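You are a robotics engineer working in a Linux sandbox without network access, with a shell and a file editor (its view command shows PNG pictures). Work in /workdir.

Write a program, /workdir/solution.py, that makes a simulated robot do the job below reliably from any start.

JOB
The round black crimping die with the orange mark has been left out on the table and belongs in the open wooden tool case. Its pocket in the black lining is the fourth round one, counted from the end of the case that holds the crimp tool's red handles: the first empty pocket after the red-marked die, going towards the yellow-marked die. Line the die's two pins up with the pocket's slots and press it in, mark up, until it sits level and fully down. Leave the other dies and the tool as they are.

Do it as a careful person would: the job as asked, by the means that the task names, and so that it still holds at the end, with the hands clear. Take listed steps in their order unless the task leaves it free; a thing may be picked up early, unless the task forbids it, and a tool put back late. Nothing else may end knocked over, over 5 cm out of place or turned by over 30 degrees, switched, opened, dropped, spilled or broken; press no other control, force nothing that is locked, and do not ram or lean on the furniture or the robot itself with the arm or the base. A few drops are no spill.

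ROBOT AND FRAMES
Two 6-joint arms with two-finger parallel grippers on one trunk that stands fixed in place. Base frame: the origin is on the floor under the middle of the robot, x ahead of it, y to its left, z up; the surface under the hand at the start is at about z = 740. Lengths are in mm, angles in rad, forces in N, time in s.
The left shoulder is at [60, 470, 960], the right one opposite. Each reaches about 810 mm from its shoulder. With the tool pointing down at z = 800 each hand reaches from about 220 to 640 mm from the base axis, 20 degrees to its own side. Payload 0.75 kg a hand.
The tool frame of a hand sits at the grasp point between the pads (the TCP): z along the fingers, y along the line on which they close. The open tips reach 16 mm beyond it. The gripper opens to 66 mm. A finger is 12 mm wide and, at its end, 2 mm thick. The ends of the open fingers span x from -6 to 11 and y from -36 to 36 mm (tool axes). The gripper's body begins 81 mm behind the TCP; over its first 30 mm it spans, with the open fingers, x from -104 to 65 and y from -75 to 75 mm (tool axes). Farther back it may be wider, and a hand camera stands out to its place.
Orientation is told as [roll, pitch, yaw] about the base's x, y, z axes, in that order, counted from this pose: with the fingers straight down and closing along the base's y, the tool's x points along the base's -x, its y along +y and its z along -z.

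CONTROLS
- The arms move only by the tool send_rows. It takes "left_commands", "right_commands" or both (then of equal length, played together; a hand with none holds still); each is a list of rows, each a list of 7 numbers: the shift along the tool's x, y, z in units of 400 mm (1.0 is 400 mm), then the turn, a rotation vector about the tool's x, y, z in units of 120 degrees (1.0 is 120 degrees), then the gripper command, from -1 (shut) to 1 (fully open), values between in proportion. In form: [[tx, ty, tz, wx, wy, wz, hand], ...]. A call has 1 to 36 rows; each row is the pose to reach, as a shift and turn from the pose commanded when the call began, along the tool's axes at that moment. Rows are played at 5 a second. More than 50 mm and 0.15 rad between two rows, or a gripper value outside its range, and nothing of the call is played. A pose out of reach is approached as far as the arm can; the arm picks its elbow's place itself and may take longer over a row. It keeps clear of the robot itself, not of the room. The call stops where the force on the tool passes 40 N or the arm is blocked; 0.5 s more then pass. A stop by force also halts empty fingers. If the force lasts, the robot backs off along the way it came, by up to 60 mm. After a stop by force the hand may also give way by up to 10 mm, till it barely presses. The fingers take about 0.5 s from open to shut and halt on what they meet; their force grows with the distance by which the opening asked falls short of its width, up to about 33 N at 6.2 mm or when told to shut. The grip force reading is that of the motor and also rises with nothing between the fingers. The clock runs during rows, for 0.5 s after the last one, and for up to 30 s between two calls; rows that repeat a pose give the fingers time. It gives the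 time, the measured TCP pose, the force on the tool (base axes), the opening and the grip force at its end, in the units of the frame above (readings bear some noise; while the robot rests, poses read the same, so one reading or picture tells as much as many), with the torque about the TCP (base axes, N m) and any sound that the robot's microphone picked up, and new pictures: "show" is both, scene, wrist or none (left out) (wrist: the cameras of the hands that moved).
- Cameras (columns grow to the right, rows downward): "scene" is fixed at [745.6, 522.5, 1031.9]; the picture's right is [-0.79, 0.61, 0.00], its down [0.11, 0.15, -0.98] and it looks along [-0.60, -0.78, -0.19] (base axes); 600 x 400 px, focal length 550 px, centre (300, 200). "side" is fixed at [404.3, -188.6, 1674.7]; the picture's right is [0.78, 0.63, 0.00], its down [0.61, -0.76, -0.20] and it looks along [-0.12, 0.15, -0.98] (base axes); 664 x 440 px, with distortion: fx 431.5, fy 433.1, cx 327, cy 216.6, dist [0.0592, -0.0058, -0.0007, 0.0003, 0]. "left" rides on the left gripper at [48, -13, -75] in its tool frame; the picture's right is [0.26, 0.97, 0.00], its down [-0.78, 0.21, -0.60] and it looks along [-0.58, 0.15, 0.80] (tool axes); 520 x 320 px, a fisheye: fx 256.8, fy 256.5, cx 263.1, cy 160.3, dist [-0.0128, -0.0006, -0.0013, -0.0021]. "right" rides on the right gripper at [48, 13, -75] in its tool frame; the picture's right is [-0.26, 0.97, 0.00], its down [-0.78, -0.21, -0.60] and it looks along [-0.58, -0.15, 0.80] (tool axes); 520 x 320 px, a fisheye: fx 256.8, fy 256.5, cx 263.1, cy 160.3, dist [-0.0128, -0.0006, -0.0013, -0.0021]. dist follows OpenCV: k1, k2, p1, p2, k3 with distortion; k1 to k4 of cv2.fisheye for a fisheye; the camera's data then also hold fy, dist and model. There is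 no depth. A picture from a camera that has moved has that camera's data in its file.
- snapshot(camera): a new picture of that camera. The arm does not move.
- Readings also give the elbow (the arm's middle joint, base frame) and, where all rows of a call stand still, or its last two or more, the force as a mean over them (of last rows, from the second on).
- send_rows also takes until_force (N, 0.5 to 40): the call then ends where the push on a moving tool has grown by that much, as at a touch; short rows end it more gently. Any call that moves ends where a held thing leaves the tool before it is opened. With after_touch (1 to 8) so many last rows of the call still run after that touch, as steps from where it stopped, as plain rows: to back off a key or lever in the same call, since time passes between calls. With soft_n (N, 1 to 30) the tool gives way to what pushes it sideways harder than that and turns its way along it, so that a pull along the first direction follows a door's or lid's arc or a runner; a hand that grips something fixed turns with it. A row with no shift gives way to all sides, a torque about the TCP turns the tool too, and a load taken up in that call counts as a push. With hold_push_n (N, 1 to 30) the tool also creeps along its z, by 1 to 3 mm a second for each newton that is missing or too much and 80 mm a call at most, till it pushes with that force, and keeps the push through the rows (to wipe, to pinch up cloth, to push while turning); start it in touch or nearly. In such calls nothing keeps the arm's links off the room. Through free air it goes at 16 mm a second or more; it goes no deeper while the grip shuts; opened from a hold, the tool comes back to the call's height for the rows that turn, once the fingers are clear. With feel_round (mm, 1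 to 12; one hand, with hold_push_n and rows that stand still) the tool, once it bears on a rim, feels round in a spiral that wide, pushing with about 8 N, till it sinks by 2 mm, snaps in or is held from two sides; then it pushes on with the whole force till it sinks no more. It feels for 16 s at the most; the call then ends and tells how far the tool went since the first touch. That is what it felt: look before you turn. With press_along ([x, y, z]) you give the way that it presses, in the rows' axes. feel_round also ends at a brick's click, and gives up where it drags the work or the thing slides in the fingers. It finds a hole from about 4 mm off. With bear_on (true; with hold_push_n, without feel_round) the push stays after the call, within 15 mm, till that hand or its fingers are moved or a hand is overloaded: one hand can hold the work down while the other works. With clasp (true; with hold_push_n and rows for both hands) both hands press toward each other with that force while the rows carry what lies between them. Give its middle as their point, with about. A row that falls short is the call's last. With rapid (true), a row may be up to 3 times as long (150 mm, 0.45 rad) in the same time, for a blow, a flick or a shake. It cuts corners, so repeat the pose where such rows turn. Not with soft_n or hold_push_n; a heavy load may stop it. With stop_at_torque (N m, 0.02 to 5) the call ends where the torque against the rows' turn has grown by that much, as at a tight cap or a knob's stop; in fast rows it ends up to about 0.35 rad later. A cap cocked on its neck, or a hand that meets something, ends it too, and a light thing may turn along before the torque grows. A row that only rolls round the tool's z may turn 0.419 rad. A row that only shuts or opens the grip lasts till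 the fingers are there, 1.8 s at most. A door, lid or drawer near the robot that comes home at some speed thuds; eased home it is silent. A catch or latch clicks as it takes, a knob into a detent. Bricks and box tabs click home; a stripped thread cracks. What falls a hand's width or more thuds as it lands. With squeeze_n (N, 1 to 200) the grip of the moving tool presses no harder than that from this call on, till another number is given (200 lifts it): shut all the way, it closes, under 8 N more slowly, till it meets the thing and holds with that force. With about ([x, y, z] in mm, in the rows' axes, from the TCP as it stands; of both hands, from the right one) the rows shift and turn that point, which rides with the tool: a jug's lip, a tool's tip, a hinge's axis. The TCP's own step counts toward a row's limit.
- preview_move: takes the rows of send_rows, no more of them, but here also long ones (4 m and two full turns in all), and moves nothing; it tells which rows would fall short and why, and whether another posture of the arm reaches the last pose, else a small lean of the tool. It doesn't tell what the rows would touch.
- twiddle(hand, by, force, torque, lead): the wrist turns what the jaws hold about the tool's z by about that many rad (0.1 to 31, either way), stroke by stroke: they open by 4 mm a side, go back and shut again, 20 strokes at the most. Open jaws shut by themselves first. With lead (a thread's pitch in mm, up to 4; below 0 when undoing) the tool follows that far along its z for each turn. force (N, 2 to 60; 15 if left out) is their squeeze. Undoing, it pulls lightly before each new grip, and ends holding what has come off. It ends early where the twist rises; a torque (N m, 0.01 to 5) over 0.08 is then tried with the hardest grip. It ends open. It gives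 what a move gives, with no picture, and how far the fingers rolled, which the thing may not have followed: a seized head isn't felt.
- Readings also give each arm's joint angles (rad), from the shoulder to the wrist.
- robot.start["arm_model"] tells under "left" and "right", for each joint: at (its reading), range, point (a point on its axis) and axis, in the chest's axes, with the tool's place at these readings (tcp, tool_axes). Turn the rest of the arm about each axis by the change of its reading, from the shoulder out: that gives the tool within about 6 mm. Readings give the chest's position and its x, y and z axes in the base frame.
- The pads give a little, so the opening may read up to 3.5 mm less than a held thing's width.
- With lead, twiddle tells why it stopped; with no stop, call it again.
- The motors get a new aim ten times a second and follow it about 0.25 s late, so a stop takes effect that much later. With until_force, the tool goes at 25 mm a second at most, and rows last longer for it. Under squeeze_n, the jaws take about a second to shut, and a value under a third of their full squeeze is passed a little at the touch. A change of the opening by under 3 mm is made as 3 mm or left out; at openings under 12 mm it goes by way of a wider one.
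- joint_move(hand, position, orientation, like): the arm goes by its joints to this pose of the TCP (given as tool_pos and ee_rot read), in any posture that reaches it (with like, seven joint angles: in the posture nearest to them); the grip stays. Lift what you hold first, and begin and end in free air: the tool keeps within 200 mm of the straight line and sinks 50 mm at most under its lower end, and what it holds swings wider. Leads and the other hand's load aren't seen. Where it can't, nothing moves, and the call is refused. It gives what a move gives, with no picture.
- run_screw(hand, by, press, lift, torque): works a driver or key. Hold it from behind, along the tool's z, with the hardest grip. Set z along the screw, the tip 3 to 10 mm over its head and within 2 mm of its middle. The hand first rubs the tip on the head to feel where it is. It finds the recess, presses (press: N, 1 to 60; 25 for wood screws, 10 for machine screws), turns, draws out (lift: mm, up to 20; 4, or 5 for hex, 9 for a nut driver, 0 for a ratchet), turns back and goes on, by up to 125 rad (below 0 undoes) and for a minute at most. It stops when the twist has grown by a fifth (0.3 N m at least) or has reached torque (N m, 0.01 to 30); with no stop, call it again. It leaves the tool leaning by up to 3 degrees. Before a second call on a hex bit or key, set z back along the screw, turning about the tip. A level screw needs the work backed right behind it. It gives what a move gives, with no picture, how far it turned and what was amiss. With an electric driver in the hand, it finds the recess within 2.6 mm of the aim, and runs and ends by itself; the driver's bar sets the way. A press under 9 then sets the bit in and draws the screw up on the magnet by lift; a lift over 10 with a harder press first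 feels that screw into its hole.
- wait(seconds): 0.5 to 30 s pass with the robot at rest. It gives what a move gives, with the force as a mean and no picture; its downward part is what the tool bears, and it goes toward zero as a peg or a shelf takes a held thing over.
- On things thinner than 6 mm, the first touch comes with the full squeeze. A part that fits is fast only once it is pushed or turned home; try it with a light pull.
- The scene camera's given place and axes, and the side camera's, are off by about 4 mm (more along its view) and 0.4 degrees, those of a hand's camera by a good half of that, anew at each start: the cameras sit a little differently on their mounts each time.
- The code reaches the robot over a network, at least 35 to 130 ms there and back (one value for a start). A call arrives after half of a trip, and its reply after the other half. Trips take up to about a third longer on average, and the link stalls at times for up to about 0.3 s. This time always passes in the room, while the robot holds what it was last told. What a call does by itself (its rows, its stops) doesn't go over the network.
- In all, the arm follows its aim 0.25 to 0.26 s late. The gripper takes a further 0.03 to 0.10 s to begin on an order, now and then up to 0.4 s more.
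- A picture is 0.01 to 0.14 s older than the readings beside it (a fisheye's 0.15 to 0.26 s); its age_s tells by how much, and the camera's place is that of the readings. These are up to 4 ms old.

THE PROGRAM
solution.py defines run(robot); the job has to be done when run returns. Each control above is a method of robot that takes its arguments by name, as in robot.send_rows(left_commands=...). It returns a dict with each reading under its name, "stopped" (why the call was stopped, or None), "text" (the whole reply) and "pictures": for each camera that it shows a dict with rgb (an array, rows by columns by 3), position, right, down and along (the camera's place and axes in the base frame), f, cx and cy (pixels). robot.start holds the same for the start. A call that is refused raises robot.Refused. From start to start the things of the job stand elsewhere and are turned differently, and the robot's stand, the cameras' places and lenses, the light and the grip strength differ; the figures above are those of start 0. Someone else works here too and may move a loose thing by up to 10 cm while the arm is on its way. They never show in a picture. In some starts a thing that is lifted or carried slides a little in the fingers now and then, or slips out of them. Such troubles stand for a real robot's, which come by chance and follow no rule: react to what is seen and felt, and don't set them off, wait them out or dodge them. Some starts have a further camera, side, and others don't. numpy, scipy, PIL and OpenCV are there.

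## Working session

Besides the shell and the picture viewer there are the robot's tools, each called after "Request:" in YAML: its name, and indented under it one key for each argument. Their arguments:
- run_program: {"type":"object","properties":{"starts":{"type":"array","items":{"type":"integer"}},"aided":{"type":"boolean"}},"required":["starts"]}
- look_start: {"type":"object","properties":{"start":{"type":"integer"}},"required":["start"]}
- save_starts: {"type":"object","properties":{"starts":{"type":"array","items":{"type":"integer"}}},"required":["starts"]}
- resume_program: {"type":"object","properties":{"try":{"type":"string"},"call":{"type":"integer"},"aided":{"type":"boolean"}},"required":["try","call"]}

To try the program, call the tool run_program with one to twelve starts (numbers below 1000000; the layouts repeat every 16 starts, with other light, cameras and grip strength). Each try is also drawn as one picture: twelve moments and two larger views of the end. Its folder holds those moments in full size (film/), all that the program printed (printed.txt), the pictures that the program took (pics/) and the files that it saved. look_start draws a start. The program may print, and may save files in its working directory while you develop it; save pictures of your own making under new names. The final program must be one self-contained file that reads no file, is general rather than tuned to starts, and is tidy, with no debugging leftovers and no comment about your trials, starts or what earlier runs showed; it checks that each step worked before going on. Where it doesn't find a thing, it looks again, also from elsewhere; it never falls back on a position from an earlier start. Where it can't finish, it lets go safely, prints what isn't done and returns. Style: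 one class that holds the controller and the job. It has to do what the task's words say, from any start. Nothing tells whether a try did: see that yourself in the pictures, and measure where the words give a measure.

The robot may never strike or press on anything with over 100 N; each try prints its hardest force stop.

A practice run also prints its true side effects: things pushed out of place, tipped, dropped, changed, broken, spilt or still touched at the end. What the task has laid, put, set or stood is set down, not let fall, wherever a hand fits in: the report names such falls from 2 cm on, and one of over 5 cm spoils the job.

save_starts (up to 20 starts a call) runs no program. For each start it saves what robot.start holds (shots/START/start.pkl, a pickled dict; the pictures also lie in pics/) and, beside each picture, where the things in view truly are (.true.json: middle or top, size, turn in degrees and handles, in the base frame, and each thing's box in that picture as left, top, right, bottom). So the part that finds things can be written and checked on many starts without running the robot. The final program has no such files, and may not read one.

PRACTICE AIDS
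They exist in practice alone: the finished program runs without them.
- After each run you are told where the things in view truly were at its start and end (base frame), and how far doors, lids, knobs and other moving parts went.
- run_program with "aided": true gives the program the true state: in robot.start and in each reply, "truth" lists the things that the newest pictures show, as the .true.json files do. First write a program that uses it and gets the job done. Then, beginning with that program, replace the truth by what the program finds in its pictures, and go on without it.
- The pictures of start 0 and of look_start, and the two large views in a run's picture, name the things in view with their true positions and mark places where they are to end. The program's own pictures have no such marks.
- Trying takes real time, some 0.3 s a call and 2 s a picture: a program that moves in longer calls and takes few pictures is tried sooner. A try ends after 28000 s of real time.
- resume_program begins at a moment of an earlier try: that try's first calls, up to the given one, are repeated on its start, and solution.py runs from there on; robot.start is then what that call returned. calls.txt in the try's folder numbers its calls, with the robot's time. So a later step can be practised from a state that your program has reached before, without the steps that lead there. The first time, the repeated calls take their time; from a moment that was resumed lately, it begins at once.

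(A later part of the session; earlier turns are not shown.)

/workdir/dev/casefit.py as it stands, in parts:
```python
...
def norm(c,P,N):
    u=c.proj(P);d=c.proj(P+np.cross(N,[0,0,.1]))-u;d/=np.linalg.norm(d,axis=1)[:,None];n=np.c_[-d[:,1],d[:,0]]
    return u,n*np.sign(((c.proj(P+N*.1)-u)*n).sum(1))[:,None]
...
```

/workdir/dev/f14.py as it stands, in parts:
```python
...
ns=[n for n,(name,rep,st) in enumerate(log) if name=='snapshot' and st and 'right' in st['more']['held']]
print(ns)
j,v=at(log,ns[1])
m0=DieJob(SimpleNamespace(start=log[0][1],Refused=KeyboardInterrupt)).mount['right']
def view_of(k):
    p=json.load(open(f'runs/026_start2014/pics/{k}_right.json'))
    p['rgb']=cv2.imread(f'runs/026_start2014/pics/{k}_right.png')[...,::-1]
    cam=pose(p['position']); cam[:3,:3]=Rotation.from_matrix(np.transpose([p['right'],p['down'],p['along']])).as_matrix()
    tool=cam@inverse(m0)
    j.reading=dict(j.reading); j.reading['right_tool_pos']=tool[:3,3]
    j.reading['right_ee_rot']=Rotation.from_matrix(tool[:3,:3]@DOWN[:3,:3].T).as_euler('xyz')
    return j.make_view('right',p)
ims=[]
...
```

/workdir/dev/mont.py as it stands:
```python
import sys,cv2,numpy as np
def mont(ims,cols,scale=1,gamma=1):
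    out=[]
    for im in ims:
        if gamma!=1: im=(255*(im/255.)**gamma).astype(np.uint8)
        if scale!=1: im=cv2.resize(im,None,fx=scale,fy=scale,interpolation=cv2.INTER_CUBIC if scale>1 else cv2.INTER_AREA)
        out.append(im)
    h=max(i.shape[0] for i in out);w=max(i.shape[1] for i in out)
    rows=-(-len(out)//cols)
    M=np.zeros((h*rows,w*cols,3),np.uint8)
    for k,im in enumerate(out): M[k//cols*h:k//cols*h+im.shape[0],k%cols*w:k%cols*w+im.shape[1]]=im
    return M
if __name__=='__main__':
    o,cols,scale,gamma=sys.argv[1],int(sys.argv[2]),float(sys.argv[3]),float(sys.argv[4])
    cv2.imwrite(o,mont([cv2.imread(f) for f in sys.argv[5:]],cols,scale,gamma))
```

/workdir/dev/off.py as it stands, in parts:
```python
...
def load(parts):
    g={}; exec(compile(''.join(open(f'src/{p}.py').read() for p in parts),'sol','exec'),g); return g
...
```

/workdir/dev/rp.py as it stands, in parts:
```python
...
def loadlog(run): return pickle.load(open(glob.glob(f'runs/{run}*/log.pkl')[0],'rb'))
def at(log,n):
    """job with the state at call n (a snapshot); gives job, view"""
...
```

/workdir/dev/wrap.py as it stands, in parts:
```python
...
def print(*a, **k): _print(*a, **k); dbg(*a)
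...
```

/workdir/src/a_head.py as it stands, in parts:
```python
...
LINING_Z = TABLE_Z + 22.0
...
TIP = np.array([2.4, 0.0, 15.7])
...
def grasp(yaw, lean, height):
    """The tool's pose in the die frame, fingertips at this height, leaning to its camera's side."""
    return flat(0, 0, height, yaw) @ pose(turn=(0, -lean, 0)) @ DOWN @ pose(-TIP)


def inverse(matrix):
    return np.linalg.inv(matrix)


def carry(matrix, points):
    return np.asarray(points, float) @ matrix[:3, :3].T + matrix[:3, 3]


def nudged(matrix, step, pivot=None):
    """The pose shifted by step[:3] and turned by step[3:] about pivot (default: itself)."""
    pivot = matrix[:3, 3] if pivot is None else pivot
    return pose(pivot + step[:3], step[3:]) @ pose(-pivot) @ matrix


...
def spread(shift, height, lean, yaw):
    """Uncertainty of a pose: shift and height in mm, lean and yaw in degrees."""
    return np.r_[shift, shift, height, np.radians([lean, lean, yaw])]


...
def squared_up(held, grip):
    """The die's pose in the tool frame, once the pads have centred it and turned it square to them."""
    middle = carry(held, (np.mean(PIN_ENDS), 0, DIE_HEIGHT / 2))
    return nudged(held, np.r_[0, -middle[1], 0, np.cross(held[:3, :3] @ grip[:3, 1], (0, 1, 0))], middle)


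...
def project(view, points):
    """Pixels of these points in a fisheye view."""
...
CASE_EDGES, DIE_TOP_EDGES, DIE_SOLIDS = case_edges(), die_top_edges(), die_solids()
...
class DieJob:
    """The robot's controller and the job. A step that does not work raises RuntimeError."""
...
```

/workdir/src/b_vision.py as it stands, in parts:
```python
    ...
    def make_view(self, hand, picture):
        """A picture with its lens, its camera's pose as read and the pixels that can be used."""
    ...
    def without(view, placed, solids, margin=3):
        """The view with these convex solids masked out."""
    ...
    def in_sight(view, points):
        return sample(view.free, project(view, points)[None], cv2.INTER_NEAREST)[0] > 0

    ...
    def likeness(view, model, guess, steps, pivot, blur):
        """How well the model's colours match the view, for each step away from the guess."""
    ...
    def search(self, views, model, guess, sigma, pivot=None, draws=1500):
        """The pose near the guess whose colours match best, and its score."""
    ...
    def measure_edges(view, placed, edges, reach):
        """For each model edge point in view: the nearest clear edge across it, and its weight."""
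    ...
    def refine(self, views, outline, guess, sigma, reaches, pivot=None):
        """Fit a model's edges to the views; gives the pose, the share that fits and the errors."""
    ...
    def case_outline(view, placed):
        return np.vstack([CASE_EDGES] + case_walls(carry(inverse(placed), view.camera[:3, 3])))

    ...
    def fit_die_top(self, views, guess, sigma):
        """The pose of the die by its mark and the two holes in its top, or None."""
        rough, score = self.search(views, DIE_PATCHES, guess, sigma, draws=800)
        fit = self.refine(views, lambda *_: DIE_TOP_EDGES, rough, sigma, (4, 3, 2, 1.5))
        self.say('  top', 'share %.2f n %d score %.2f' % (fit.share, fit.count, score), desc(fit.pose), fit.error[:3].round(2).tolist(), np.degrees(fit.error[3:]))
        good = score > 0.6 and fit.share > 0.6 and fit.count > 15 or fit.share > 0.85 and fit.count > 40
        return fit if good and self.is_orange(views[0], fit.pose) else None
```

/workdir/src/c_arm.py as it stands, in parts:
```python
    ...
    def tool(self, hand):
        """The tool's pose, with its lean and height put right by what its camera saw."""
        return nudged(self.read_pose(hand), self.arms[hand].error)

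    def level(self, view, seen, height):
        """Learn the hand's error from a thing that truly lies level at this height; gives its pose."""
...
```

View /workdir/dev/m2014b.png

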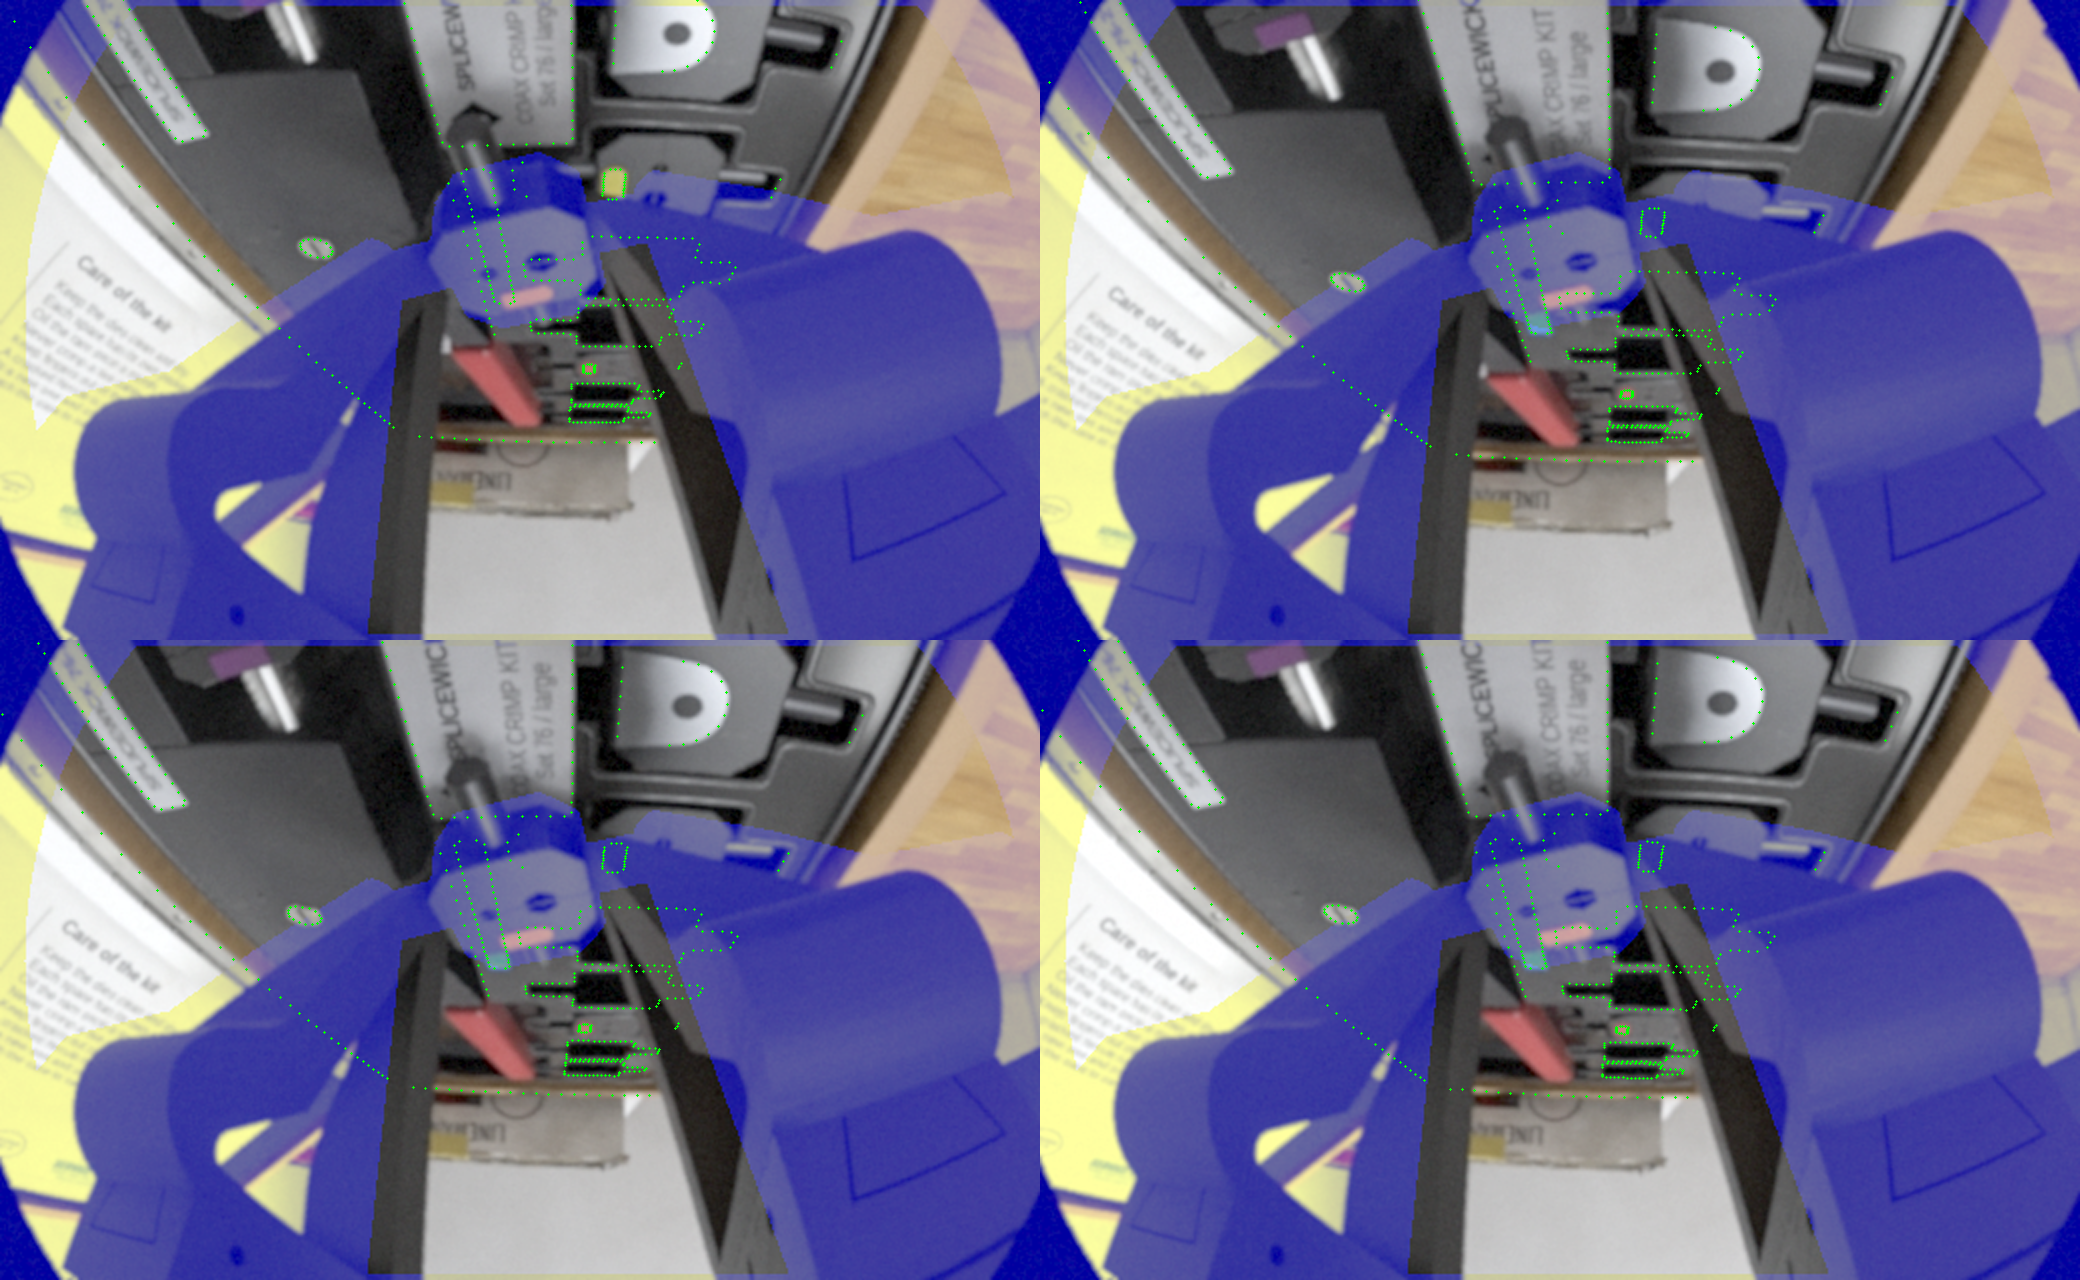

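```bash
cd /workdir && ls -la runs/*/log.pkl | awk '{print $5,$9}'; nproc; free -g | head -2; grep -n "say" src/*.py | head -40; cat final.sh
```

```text
9773465 runs/002_start0/log.pkl
18819068 runs/003_start1/log.pkl
5176492 runs/004_start1/log.pkl
7736672 runs/005_start1/log.pkl
7737798 runs/006_start1/log.pkl
29944057 runs/008_start1/log.pkl
20759941 runs/009_start0/log.pkl
19272431 runs/009_start10/log.pkl
21809139 runs/009_start11/log.pkl
51684672 runs/009_start14/log.pkl
24893475 runs/010_start10/log.pkl
86653083 runs/010_start15/log.pkl
40896589 runs/010_start2/log.pkl
20748692 runs/010_start3/log.pkl
33737107 runs/010_start5/log.pkl
25347219 runs/010_start6/log.pkl
6226088 runs/011_start15/log.pkl
14433271 runs/012_start15/log.pkl
30603327 runs/013_start15/log.pkl
19711031 runs/014_start3/log.pkl
15058557 runs/015_start3/log.pkl
20761677 runs/016_start20/log.pkl
26502139 runs/016_start23/log.pkl
20245954 runs/016_start24/log.pkl
19219179 runs/016_start25/log.pkl
26992662 runs/016_start28/log.pkl
25439041 runs/016_start29/log.pkl
41124627 runs/017_start25/log.pkl
8906906 runs/018_start25/log.pkl
38517266 runs/019_start25/log.pkl
31721589 runs/020_start25/log.pkl
24235098 runs/021_start25/log.pkl
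10921564 runs/025_start23/log.pkl
20776146 runs/027_start2014/log.pkl
2
               total        used        free      shared  buff/cache   available
Mem:               3           0           3           0           0           3
src/b_vision.py:227:        self.say('  top', 'share %.2f n %d score %.2f' % (fit.share, fit.count, score), desc(fit.pose), fit.error[:3].round(2).tolist(), np.degrees(fit.error[3:]))
src/d_job.py:25:        self.say('case', hand, desc(self.case[hand]), 'share %.2f n %d score %.2f' % (fit.share, fit.count, fit.score), 'err', np.degrees(self.arms[hand].error[3:5]), self.arms[hand].error[2].round(1), 'tip', carry(view.tool, TIP))
src/d_job.py:56:        self.say('mount', self.mount['left'][:3, 3], self.mount['right'][:3, 3], self.calibrated)
src/d_job.py:69:                self.say('found', desc(fit.pose), fit.score, fit.share)
src/d_job.py:112:                self.say('DIE', desc(die))
src/d_job.py:125:            self.say('die', fit and (desc(die), 'share %.2f n %d score %.2f' % (fit.share, fit.count, fit.score), 'err', np.degrees(self.arms[hand].error[3:5]), float(self.arms[hand].error[2].round(1)), 'tip', carry(inverse(die) @ view.tool, TIP)))
src/d_job.py:138:        self.say('held die', desc(view.tool @ self.held[hand]), 'in hand', fit and desc(fit.pose))
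src/d_job.py:254:        self.say('opening', self.opening(hand))
src/d_job.py:259:        self.say('held', desc(self.held[hand]))
src/d_job.py:322:        self.say('pressed', self.reading['left_ft_force'], self.reading.get('left_mean force'))
src/d_job.py:362:        self.say('PLAN', move.hand, 'side', move.side, 'lean', np.degrees(tilt(move.grip @ DOWN)).round(), 'yaws', np.degrees([heading(self.die @ move.grip @ DOWN), heading(move.spot @ move.grip @ DOWN)]), desc(move.spot))
cd /workdir; cat src/a_head.py src/b_vision.py src/c_arm.py src/d_job.py | grep -v '^ *self\.say(\|^ *fit\.score = score' > solution.py; python3 -m py_compile solution.py; rm -rf __pycache__
```

```bash
cd /workdir && cat runs/027_start2014/debug.txt | cut -c1-200 | head -150
```

```text
   TRUE 1 [529.0, -262.0, 746.0] 29.0 0 [740.0, 752.0]
6 case left [487.6  75.5 762. ] rpy [0.  0.  0.6] share 0.87 n 503 score 0.91 err [-0.4  0.5] 1.2 tip [ -9.9 -40.4 186.7]
10 mount [ 47.4 -12.6 -74.8] [ 46.6  14.3 -74.9] {'right', 'left'}
12 case right [489.7  78.6 762. ] rpy [ 0.   0.  -0.4] share 0.78 n 264 score 0.87 err [-1.   0.4] -1.3 tip [  21.7 -113.3   63.7]
16 found [ 529.4 -264.7  733.7] rpy [ -0.2  -1.3 -61.3] 0.9171225 0.824
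16 DIE [  41.9 -343.   -22. ] rpy [  0.    0.  -60.9]
16 PLAN right side 0 lean 21.0 yaws [-60.9 104.3] [ 29.  -75.    3.3] rpy [ -9.3  -6.8 100.5]
19 die ('[ 528.5 -263.7  740. ] rpy [  0.    0.  -61.2]', 'share 0.77 n 122 score 0.92', 'err', array([-1.8,  0.3]), 2.0, 'tip', array([-10.3,   0.5,  64.6]))
   TRUE 20 [499.0, -202.0, 746.0] 44.0 0 [740.0, 752.0]
21 die None
Starting the step again: the die is not seen where it was.
28 found [ 501.9 -204.8  736.3] rpy [ -0.7  -2.1 -46.8] 0.90660447 0.8130081300813008
28 DIE [  14.  -283.3  -22. ] rpy [  0.    0.  -46.4]
28 PLAN right side 270 lean 15.0 yaws [-136.4   28.7] [ 29.  -55.    3.3] rpy [-10.9  -3.4 120.3]
31 die ('[ 496.6 -201.2  740. ] rpy [  0.    0.  -47.3]', 'share 0.65 n 110 score 0.91', 'err', array([-0.8,  1.6]), 2.8, 'tip', array([ 7. ,  9.4, 60.1]))
34 die ('[ 497.1 -201.3  740. ] rpy [  0.    0.  -46.7]', 'share 0.62 n 127 score 0.88', 'err', array([-0. ,  2.4]), 1.9, 'tip', array([-0.1,  0.3, 20.7]))
36 die ('[ 500.5 -199.5  740. ] rpy [  0.    0.  -47.2]', 'share 0.50 n 109 score 0.85', 'err', array([-2.9,  3.6]), -1.3, 'tip', array([-0.6, -5.4,  1.3]))
38 die ('[ 500.4 -199.3  740. ] rpy [  0.    0.  -47.2]', 'share 0.47 n 105 score 0.86', 'err', array([-3.5,  4.2]), -3.0, 'tip', array([-0.8, -0.4,  2.9]))
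39 opening 53.1
39 held [ 3.7  1.6 18.8] rpy [-164.3   -0.    90. ]
   TRUE 40 [497.0, -202.0, 761.0] 44.0 1 [755.0, 768.0]
   TRUE 41 [517.0, -201.0, 766.0] 151.0 8 [756.0, 775.0]
   TRUE 42 [522.0, -195.0, 767.0] -149.0 10 [758.0, 775.0]
   TRUE 43 [520.0, -197.0, 788.0] -149.0 9 [780.0, 797.0]
   TRUE 44 [523.0, 20.0, 786.0] -150.0 19 [775.0, 798.0]
   TRUE 45 [523.0, 20.0, 786.0] -150.0 20 [775.0, 798.0]
   TRUE 46 [524.0, 22.0, 793.0] -150.0 21 [781.0, 805.0]
47 case right [489.2  78.3 762. ] rpy [ 0.   0.  -0.5] share 0.77 n 345 score 0.80 err [-0.9 -0. ] -2.1 tip [ 32.1 -56.2  29.5]
47   top share 0.91 n 52 score 0.85 [ 1.   0.7 22.2] rpy [-167.4    0.3   89.6] [0.57, 0.15, 0.76] [0.6 1.1 0.5]
47 held die [ 35.6 -53.   24.8] rpy [-19.3  -3.5 121.3] in hand [ 1.   0.7 22.2] rpy [-167.4    0.3   89.6]
   TRUE 48 [518.0, 20.0, 779.0] -150.0 12 [769.0, 790.0]
49 case right [489.4  78.7 762. ] rpy [ 0.   0.  -0.5] share 0.75 n 278 score 0.82 err [-1.  0.] -1.8 tip [ 25.4 -58.2  16.6]
49   top share 0.72 n 41 score 0.86 [ 0.3  0.7 23. ] rpy [-168.4    0.2   89.4] [0.61, 0.15, 0.82] [0.6 1.1 0.5]
49 held die [ 29.  -54.9  10.8] rpy [-12.   -3.  120.8] in hand [ 0.3  0.7 23. ] rpy [-168.4    0.2   89.4]
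   TRUE 50 [518.0, 20.0, 771.0] -150.0 12 [761.0, 781.0]
51 case right [489.3  78.7 762. ] rpy [ 0.   0.  -0.5] share 0.74 n 214 score 0.79 err [-0.9 -0.1] -1.9 tip [ 25.6 -58.6   7.9]
51   top share 0.77 n 44 score 0.86 [ 0.   0.6 23.5] rpy [-168.4    0.1   89.4] [0.6, 0.15, 0.8] [0.6 1.  0.4]
51 held die [ 29.6 -55.1   1.7] rpy [-11.2  -3.  120.6] in hand [ 0.   0.6 23.5] rpy [-168.4    0.1   89.4]
   TRUE 52 [519.0, 20.0, 768.0] -149.0 0 [762.0, 774.0]
60 case left [488.7  76.3 762. ] rpy [0.  0.  0.5] share 0.83 n 300 score 0.92 err [-0.4  0.1] 0.5 tip [ 30.3 -59.9  55.9]
60   top share 0.88 n 50 score 0.87 [ 30.1 -55.3  -3.2] rpy [ -1.2  -1.1 121.8] [0.97, 0.45, 1.22] [1.9 2.  0.9]
62 case left [488.5  76.4 762. ] rpy [0.  0.  0.5] share 0.85 n 313 score 0.90 err [-0.4  0.1] 0.3 tip [ 28.5 -82.5  41.3]
64 case left [489.4  76.5 762. ] rpy [0.  0.  0.5] share 0.83 n 322 score 0.90 err [-0.5  0.1] 0.3 tip [ 26.9 -21.   41.6]
64   top share 0.83 n 95 score 0.85 [ 28.1 -56.   -0.8] rpy [  2.5  -0.9 119.9] [0.25, 0.25, 0.2] [1.  0.9 0.6]
64 DIE [ 28.1 -56.    0. ] rpy [  0.    0.  119.9]
64 PLAN left side None lean 20.0 yaws [-60.1  -0. ] [0. 0. 0.] rpy [  0.   0. 180.]
68 case left [489.   76.4 762. ] rpy [0.  0.  0.5] share 0.87 n 213 score 0.90 err [-0.6  0. ] 0.3 tip [ 25.  -48.1  65.7]
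68   top share 0.81 n 46 score 0.87 [ 28.3 -55.7  -0. ] rpy [  0.   -0.  119.8] [0.11, 0.09, 0.05] [0.  0.  0.8]
70 case left [488.8  76.7 762. ] rpy [0.  0.  0.4] share 0.85 n 181 score 0.87 err [-0.7 -0. ] 0.5 tip [ 29.7 -56.5  22.3]
70   top share 0.86 n 49 score 0.86 [ 28.2 -55.5  -0. ] rpy [  0.   -0.  119.9] [0.09, 0.07, 0.05] [0.  0.  0.6]
73 case left [489.3  76.3 762. ] rpy [0.  0.  0.3] share 0.77 n 161 score 0.84 err [-0.4 -0. ] 1.0 tip [ 27.7 -55.8   6.6]
73   top share 0.79 n 45 score 0.85 [ 28.3 -55.2  -0. ] rpy [  0.   -0.  121.2] [0.09, 0.08, 0.05] [0.  0.  0.6]
   TRUE 74 [518.0, 20.0, 768.0] -149.0 0 [762.0, 774.0]
74 opening 28.7
74 held [ 3.8 -0.  21.2] rpy [180.   19.6  -0. ]
   TRUE 75 [517.0, 23.0, 777.0] -148.0 1 [771.0, 784.0]
   TRUE 76 [519.0, 21.0, 783.0] -149.0 0 [777.0, 789.0]
   TRUE 77 [519.0, 68.0, 782.0] -148.0 0 [776.0, 788.0]
   TRUE 78 [489.0, 78.0, 781.0] -90.0 1 [774.0, 787.0]
79 case left [489.9  76.5 762. ] rpy [0.  0.  0.4] share 0.81 n 262 score 0.87 err [-0.3  0.1] -0.2 tip [-2.   0.7 17.9]
79   top share 0.93 n 53 score 0.77 [ 4.1  0.2 21.6] rpy [-179.9   21.2   -0.1] [0.57, 0.17, 0.85] [0.6 0.7 0.4]
79 held die [-1.7  0.9 11.8] rpy [ -0.3  -1.8 179.7] in hand [ 4.1  0.2 21.6] rpy [-179.9   21.2   -0.1]
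   TRUE 80 [490.0, 75.0, 773.0] -89.0 1 [766.0, 779.0]
   TRUE 81 [489.0, 77.0, 771.0] -90.0 1 [765.0, 778.0]
83 case left [489.8  76.5 762. ] rpy [0.  0.  0.3] share 0.80 n 234 score 0.84 err [-0.3  0. ] -0.2 tip [-1.3 -0.2  8.3]
83   top share 0.93 n 53 score 0.77 [ 3.5  0.4 22.5] rpy [-180.    20.6   -0.3] [0.59, 0.17, 0.87] [0.6 0.8 0.4]
83 held die [0.1 0.2 1.6] rpy [ -0.2   0.4 179.9] in hand [ 3.5  0.4 22.5] rpy [-180.    20.6   -0.3]
   TRUE 84 [490.0, 76.0, 766.0] -90.0 1 [760.0, 773.0]
85 case left [489.9  76.5 762. ] rpy [0.  0.  0.4] share 0.79 n 216 score 0.82 err [-0.3  0.1] -0.4 tip [-1.2 -0.6  3.3]
85   top share 0.88 n 50 score 0.78 [ 3.4  0.3 22.6] rpy [-180.    20.4   -0.1] [0.55, 0.17, 0.82] [0.6 0.7 0.4]
85 held die [ 0.4 -0.2 -3.5] rpy [  -0.3    0.4 -180. ] in hand [ 3.4  0.3 22.6] rpy [-180.    20.4   -0.1]
   TRUE 86 [490.0, 76.0, 757.0] -90.0 0 [751.0, 763.0]
91 case left [489.5  76.6 762. ] rpy [0.  0.  0.5] share 0.84 n 331 score 0.93 err [-0.6  0.3] 0.6 tip [ 1.7 -0.3 59.1]
91   top share 0.89 n 51 score 0.86 [ -2.3  -0.5 -10.2] rpy [  -0.4   -5.8 -179.7] [0.91, 0.6, 1.74] [2.7 2.1 0.8]
93 case left [489.1  77.  762. ] rpy [0.  0.  0.5] share 0.87 n 326 score 0.91 err [-0.5  0.2] 0.6 tip [ -6.3 -22.1  37.8]
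95 case left [490.   76.7 762. ] rpy [0.  0.  0.5] share 0.88 n 269 score 0.91 err [-0.5  0.3] 0.3 tip [-6.4 36.2 45.1]
95   top share 0.87 n 99 score 0.88 [ -1.2  -0.8 -12. ] rpy [  1.3  -3.2 179.9] [0.29, 0.36, 0.26] [1.6 1.1 0.6]
95 DIE [ -1.2  -0.8 -12. ] rpy [  1.3  -3.2 179.9]
99 case left [489.7  76.8 762. ] rpy [0.  0.  0.5] share 0.83 n 280 score 0.88 err [-0.5 -0. ] 0.5 tip [ 0.6 -2.5 12.7]
101 case left [489.7  77.1 762. ] rpy [0.  0.  0.5] share 0.78 n 226 score 0.88 err [-0.5  0. ] 0.2 tip [-0.1 -2.1  3.6]
103 pressed [-14.2, 13.8, 17.4] [-12.86, 11.27, 17.46]
104 case left [489.6  77.2 762. ] rpy [0.  0.  0.5] share 0.75 n 213 score 0.87 err [-0.6  0.1] 0.4 tip [ 1.1 -2.2  0.6]
110 case left [489.7  76.5 762. ] rpy [0.  0.  0.5] share 0.86 n 349 score 0.92 err [-0.6  0.2] 0.2 tip [-0.2 -0.5 58.4]
110   top share 0.84 n 48 score 0.86 [-2.3 -1.2 -9.1] rpy [   1.8   -5.5 -179.8] [1.06, 0.64, 2.0] [2.9 2.3 0.9]
112 case left [489.3  76.7 762. ] rpy [0.  0.  0.5] share 0.84 n 343 score 0.91 err [-0.5  0.2] 0.4 tip [ -5.8 -24.8  39.5]
114 case left [490.1  76.7 762. ] rpy [0.  0.  0.5] share 0.87 n 261 score 0.90 err [-0.6  0.2] 0.2 tip [-9.1 35.7 38.6]
114   top share 0.85 n 93 score 0.87 [ -0.8  -1.1 -12.3] rpy [  1.9  -3.2 179.4] [0.27, 0.38, 0.27] [1.6 1.  0.6]
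114 DIE [ -0.8  -1.1 -12.3] rpy [  1.9  -3.2 179.4]
The die sits level and fully down in its pocket.
```

```bash
cd /workdir && cat > dev/sh1.py <<'EOF'
exec(open('dev/rp.py').read())
DieJob.say=lambda *a:None
rng=np.random.default_rng(1)
def measures(j,view,placed,reach=1.5):
    E=j.case_outline(view,placed)
    pts,found,across,w=j.measure_edges(view,placed,E,reach)
    P=carry(placed,pts); miss=((project(view,P)-found)*across).sum(1)
    off=np.median(miss[w>0]) if (w>0).any() else 0
    ok=(np.abs(miss-np.clip(off,-.2,.7))<0.8)&(w>0)
    d=view.camera[:3,3]-P; r=np.linalg.norm(d,axis=1); el=d[:,2]/r
    scale=256/r*np.sqrt(np.clip(el,0,1))
    out=[ok.mean()]
    for wt in (scale,el,np.minimum(scale,1.5)**2,el>0.35): out.append((ok*wt).sum()/max(wt.sum(),1e-6))
    return out
def trial(j,masked,guess,tag,res):
    sigma=spread(4,4,2,2)
    pivot = np.r_[masked.tool[:2, 3], guess[2, 3]]
    pivot = carry(guess, np.clip(carry(inverse(guess), pivot), (0, -150, 0), (60, 80, 0)))
    points, colours = j.case_colours
    shown = j.in_sight(masked, carry(guess, points))
    if shown.sum()<40: return
    rough, score = j.search([masked], (points[shown], colours[shown]), guess, sigma, pivot)
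    fit = j.refine([masked], j.case_outline, rough, spread(5, 8, 4, 3), (6, 4, 3, 2, 1.5), pivot)
    res.append((tag,0.,score,fit.share,fit.count,*measures(j,masked,fit.pose)))
    good=fit.pose
    for step in ([0,37,0,0,0,0],[0,-37,0,0,0,0],rng.normal(size=6)*spread(10,8,4,4),rng.normal(size=6)*spread(5,5,3,3),rng.normal(size=6)*spread(5,5,3,3)):
        g=nudged(good,np.array(step,float),pivot)
        f=j.refine([masked], j.case_outline, g, spread(5, 8, 4, 3), (6, 4, 3, 2, 1.5), pivot)
        sc=j.likeness(masked,(points[shown], colours[shown]),f.pose,np.zeros((1,6)),pivot,1.0)[0]
        tip=carry(masked.tool,TIP)
        err=np.linalg.norm(carry(inverse(f.pose),tip)-carry(inverse(good),tip))
        res.append((tag,err,sc,f.share,f.count,*measures(j,masked,f.pose)))
    return good
res=[]
for run in sys.argv[2:]:
    if run=='u':
        exec(open('dev/f14.py').read().split('ims=[]')[0].split("\n",1)[1])
        for k in ['039','042','045','089','092','095','140','143','145','148']:
            view=view_of(k); masked=j.without(view,view.tool@j.held['right'],DIE_SOLIDS)
            good=trial(j,masked,j.case['right'],'u'+k,res); j.case['right']=j.level(view,good,LINING_Z)
        continue
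    log=loadlog(run)
    for n,(name,rep,st) in enumerate(log[:-1]):
        if name!='snapshot' or n<8 or 'more' not in st: continue
        j,v=at(log,n)
        if v is None or v.hand not in j.case or np.allclose(log[n+1][2]['case'][v.hand],j.case[v.hand]): continue
        masked=v
        if v.hand in j.held: masked=j.without(v,v.tool@j.held[v.hand],DIE_SOLIDS)
        elif j.die is not None: masked=j.without(v,j.case[v.hand]@j.die,DIE_SOLIDS)
        if n<14: continue
        trial(j,masked,j.case[v.hand],'%s:%d%s'%(run,n,v.hand[0]),res)
    print(run,len(res),flush=True)
pickle.dump(res,open(sys.argv[1],'wb'))
EOF
export OMP_NUM_THREADS=1 OPENBLAS_NUM_THREADS=1
(time python3 dev/sh1.py dev/sh_a.pkl u 027_start2014 016_start20 016_start23 016_start24 013_start15 > dev/sh_a.txt 2>&1) 2>&1 | grep real &
(time python3 dev/sh1.py dev/sh_b.pkl 016_start25 016_start28 016_start29 014_start3 019_start25 > dev/sh_b.txt 2>&1) 2>&1 | grep real; wait; cat dev/sh_a.txt dev/sh_b.txt
```

```text
real	1m29.687s
real	1m37.197s
[47, 49, 51]
027_start2014 186
016_start20 336
016_start23 546
016_start24 678
013_start15 1014
016_start25 138
016_start28 300
016_start29 498
014_start3 684
019_start25 1110
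```

```bash
cd /workdir && cat > dev/sh2.py <<'EOF'
import pickle,numpy as np
np.set_printoptions(suppress=True,precision=2,linewidth=200)
R=pickle.load(open('dev/sh_a.pkl','rb'))+pickle.load(open('dev/sh_b.pkl','rb'))
tag=[r[0] for r in R]; A=np.array([r[1:] for r in R],float)
names='err score share count plain scale el scale2 el>.35'.split()
good=A[:,0]==0; u=np.array([t[0]=='u' for t in tag])
print(names)
print('good pct'); print(np.percentile(A[good&~u],[0,1,5,50],axis=0))
print('u'); print(A[good&u])
for lo,hi in((1.5,3),(3,8),(8,1000)):
    bad=(A[:,0]>lo)&(A[:,0]<=hi)
    print('bad',lo,hi,bad.sum()); print(np.percentile(A[bad],[50,95,99,100],axis=0))
print('worst good')
for i in np.where(good&~u)[0][np.argsort(A[good&~u,2])[:8]]: print(tag[i],A[i])
print('best bad')
bad=A[:,0]>2
for i in np.where(bad)[0][np.argsort(-A[bad,2])[:12]]: print(tag[i],A[i])
EOF
python3 dev/sh2.py
```

```text
['err', 'score', 'share', 'count', 'plain', 'scale', 'el', 'scale2', 'el>.35']
good pct
[[  0.     0.73   0.7  102.     0.74   0.69   0.7    0.72   0.74]
 [  0.     0.76   0.73 104.43   0.75   0.71   0.72   0.73   0.75]
 [  0.     0.78   0.78 108.     0.78   0.75   0.77   0.76   0.78]
 [  0.     0.88   0.93 247.     0.93   0.91   0.92   0.91   0.93]]
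u
[[  0.     0.57   0.61 193.     0.58   0.63   0.61   0.64   0.58]
 [  0.     0.56   0.64 211.     0.63   0.67   0.66   0.69   0.68]
 [  0.     0.55   0.6  195.     0.58   0.64   0.62   0.65   0.6 ]
 [  0.     0.57   0.59 191.     0.61   0.67   0.65   0.68   0.63]
 [  0.     0.56   0.59 194.     0.56   0.64   0.62   0.67   0.68]
 [  0.     0.55   0.55 175.     0.55   0.63   0.6    0.64   0.63]
 [  0.     0.57   0.54 171.     0.53   0.58   0.56   0.6    0.61]
 [  0.     0.56   0.6  202.     0.6    0.64   0.62   0.65   0.62]
 [  0.     0.56   0.58 191.     0.59   0.68   0.64   0.69   0.64]
 [  0.     0.56   0.55 178.     0.56   0.64   0.6    0.64   0.59]]
bad 1.5 3 45
[[  2.24   0.71   0.44 120.     0.41   0.41   0.41   0.41   0.41]
 [  2.98   0.86   0.67 251.2    0.68   0.68   0.68   0.69   0.68]
 [  2.99   0.89   0.76 264.16   0.76   0.75   0.75   0.75   0.78]
 [  2.99   0.89   0.82 269.     0.81   0.76   0.77   0.75   0.81]]
bad 3 8 312
[[  5.93   0.64   0.36  93.5    0.36   0.35   0.35   0.35   0.36]
 [  7.83   0.81   0.58 194.     0.59   0.59   0.58   0.58   0.59]
 [  7.97   0.85   0.71 221.89   0.73   0.69   0.71   0.7    0.72]
 [  8.     0.89   0.74 272.     0.75   0.74   0.74   0.73   0.75]]
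bad 8 1000 1304
[[ 36.09   0.43   0.39 102.     0.39   0.38   0.39   0.39   0.39]
 [ 38.26   0.67   0.6  230.85   0.6    0.61   0.61   0.61   0.6 ]
 [ 40.18   0.75   0.66 262.     0.66   0.66   0.66   0.66   0.66]
 [ 46.51   0.83   0.8  291.     0.79   0.72   0.74   0.7    0.79]]
worst good
016_start29:97l [  0.     0.86   0.7  144.     0.74   0.69   0.7    0.72   0.74]
016_start29:81l [  0.     0.88   0.71 148.     0.78   0.73   0.75   0.76   0.78]
016_start29:101l [  0.     0.86   0.72 148.     0.75   0.72   0.73   0.75   0.75]
016_start29:99l [  0.     0.86   0.73 150.     0.76   0.71   0.72   0.74   0.76]
027_start2014:51r [  0.     0.79   0.73 213.     0.78   0.77   0.77   0.77   0.77]
016_start29:135l [  0.     0.89   0.74 170.     0.75   0.71   0.73   0.74   0.75]
016_start29:95l [  0.     0.87   0.74 152.     0.75   0.7    0.71   0.73   0.75]
027_start2014:49r [  0.     0.82   0.74 276.     0.74   0.73   0.73   0.73   0.74]
best bad
016_start23:119l [  2.48   0.86   0.82 253.     0.81   0.76   0.77   0.75   0.81]
019_start25:15r [12.13  0.62  0.8  96.    0.79  0.72  0.74  0.66  0.79]
019_start25:142r [20.9   0.52  0.77 92.    0.76  0.7   0.72  0.66  0.76]
016_start25:36r [  4.23   0.69   0.74 140.     0.75   0.7    0.71   0.7    0.72]
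014_start3:127l [  3.37   0.79   0.73 219.     0.73   0.73   0.73   0.73   0.73]
019_start25:140r [  4.17   0.76   0.73 126.     0.75   0.74   0.74   0.72   0.75]
013_start15:78l [  3.43   0.84   0.71 202.     0.71   0.6    0.63   0.59   0.69]
019_start25:17r [  4.99   0.75   0.7  204.     0.71   0.68   0.69   0.66   0.7 ]
019_start25:53r [  6.46   0.78   0.69 111.     0.73   0.68   0.69   0.63   0.73]
027_start2014:85l [ 37.37   0.44   0.69 172.     0.68   0.69   0.68   0.69   0.67]
016_start20:82l [ 37.01   0.45   0.69 143.     0.68   0.67   0.67   0.68   0.68]
016_start24:68l [  2.1    0.71   0.69 122.     0.69   0.73   0.72   0.75   0.74]
```

```bash
cd /workdir && python3 - <<'EOF'
s=open('dev/f14.py').read()
s=s.replace("def view_of(k):","j.held['right']=squared_up(inverse(grasp(0,np.radians(21),4)),grasp(0,np.radians(21),4))\ndef view_of(k):")
s=s.replace("    return j.make_view('right',p)","    j.reading['right_opening']=28.7\n    view=j.make_view('right',p)\n    own=SimpleNamespace(**{**vars(view),'camera':j.mount['right']})\n    fit=j.fit_die_top([own],j.held['right'],np.r_[3,.5,3,np.radians([.7,6,.7])])\n    if fit: j.held['right']=fit.pose\n    return view")
s=s.replace("j,v=at(log,ns[1])","j,v=at(log,ns[1]); DieJob.say=lambda *a:None")
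open('dev/f14.py','w').write(s)
EOF
python3 dev/f14.py
```

```text
[47, 49, 51]
039 1 855 score 0.79 share 0.69 count 173 [ 2.73  0.05 -0.32] [-0.3  -0.41 -0.51]
039 1 855 score 0.79 share 0.67 count 167 [ 2.73  0.08 -0.35] [-0.31 -0.43 -0.51]
039 2 855 score 0.79 share 0.68 count 169 [ 2.74  0.07 -0.34] [-0.3  -0.43 -0.52]
039 3 855 score 0.79 share 0.68 count 169 [ 2.73  0.09 -0.32] [-0.28 -0.43 -0.51]
042 1 878 score 0.78 share 0.67 count 167 [-0.53 -0.48  0.2 ] [0.08 0.09 0.08]
042 1 878 score 0.78 share 0.72 count 181 [-0.54 -0.47  0.07] [0.03 0.08 0.09]
042 2 878 score 0.78 share 0.69 count 173 [-0.54 -0.48  0.1 ] [0.04 0.08 0.09]
042 3 878 score 0.78 share 0.72 count 181 [-0.54 -0.47  0.04] [0.03 0.05 0.09]
045 1 905 score 0.78 share 0.62 count 171 [ 0.09  0.27 -0.49] [-0.04 -0.07 -0.04]
045 1 905 score 0.78 share 0.60 count 166 [ 0.08  0.28 -0.5 ] [-0.03 -0.09 -0.04]
045 2 905 score 0.78 share 0.61 count 168 [ 0.06  0.26 -0.46] [-0.04 -0.05 -0.03]
045 3 905 score 0.78 share 0.61 count 167 [ 0.1   0.26 -0.49] [-0.05 -0.06 -0.05]
089 1 854 score 0.80 share 0.68 count 170 [ 0.52  0.08 -0.26] [-0.08 -0.04 -0.16]
089 1 854 score 0.80 share 0.70 count 174 [ 0.54  0.05 -0.23] [-0.09 -0.01 -0.17]
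089 2 854 score 0.80 share 0.68 count 170 [ 0.54  0.08 -0.24] [-0.07 -0.05 -0.18]
089 3 854 score 0.80 share 0.70 count 175 [ 0.53  0.07 -0.25] [-0.08 -0.04 -0.17]
092 1 871 score 0.79 share 0.63 count 160 [-0.54 -0.44  0.47] [0.06 0.05 0.22]
092 1 871 score 0.79 share 0.62 count 157 [-0.53 -0.39  0.45] [0.06 0.03 0.21]
092 2 871 score 0.79 share 0.61 count 155 [-0.53 -0.4   0.46] [0.05 0.05 0.21]
092 3 871 score 0.79 share 0.61 count 155 [-0.53 -0.41  0.45] [0.06 0.03 0.21]
095 1 891 score 0.78 share 0.61 count 165 [-0.03  0.15  0.14] [ 0.06  0.09 -0.05]
095 1 891 score 0.78 share 0.60 count 161 [-0.03  0.17  0.14] [ 0.07  0.08 -0.05]
095 2 891 score 0.78 share 0.62 count 167 [-0.05  0.18  0.11] [ 0.07  0.07 -0.04]
095 3 891 score 0.78 share 0.61 count 163 [-0.05  0.13  0.14] [ 0.05  0.1  -0.05]
140 1 841 score 0.80 share 0.61 count 148 [ 0.13 -0.07 -0.24] [-0.18 -0.06 -0.05]
140 1 841 score 0.80 share 0.58 count 142 [ 0.15 -0.06 -0.25] [-0.16 -0.09 -0.06]
140 2 841 score 0.80 share 0.63 count 152 [ 0.13 -0.07 -0.23] [-0.17 -0.07 -0.05]
140 3 841 score 0.80 share 0.61 count 149 [ 0.12 -0.08 -0.22] [-0.16 -0.07 -0.05]
143 1 874 score 0.78 share 0.66 count 168 [-0.14  0.74 -0.18] [ 0.05 -0.29  0.11]
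143 1 874 score 0.78 share 0.66 count 167 [-0.14  0.77 -0.21] [ 0.06 -0.32  0.12]
143 2 874 score 0.78 share 0.66 count 167 [-0.15  0.73 -0.2 ] [ 0.04 -0.3   0.11]
143 3 874 score 0.78 share 0.63 count 160 [-0.14  0.76 -0.23] [ 0.02 -0.28  0.12]
145 1 889 score 0.78 share 0.59 count 152 [ 0.08 -0.53 -0.07] [ 0.01  0.34 -0.14]
145 1 889 score 0.78 share 0.61 count 157 [ 0.07 -0.48 -0.06] [ 0.04  0.31 -0.13]
145 2 889 score 0.78 share 0.59 count 154 [ 0.09 -0.57 -0.03] [ 0.01  0.36 -0.14]
145 3 889 score 0.78 share 0.59 count 152 [ 0.09 -0.5  -0.06] [ 0.06  0.29 -0.14]
148 1 899 score 0.78 share 0.63 count 174 [ 0.07 -1.06  0.17] [ 0.12  0.37 -0.09]
148 1 899 score 0.78 share 0.64 count 177 [ 0.08 -1.01  0.15] [ 0.14  0.32 -0.09]
148 2 899 score 0.78 share 0.61 count 169 [ 0.04 -1.08  0.18] [ 0.12  0.37 -0.07]
148 3 899 score 0.78 share 0.61 count 169 [ 0.06 -1.05  0.13] [ 0.12  0.35 -0.08]
```

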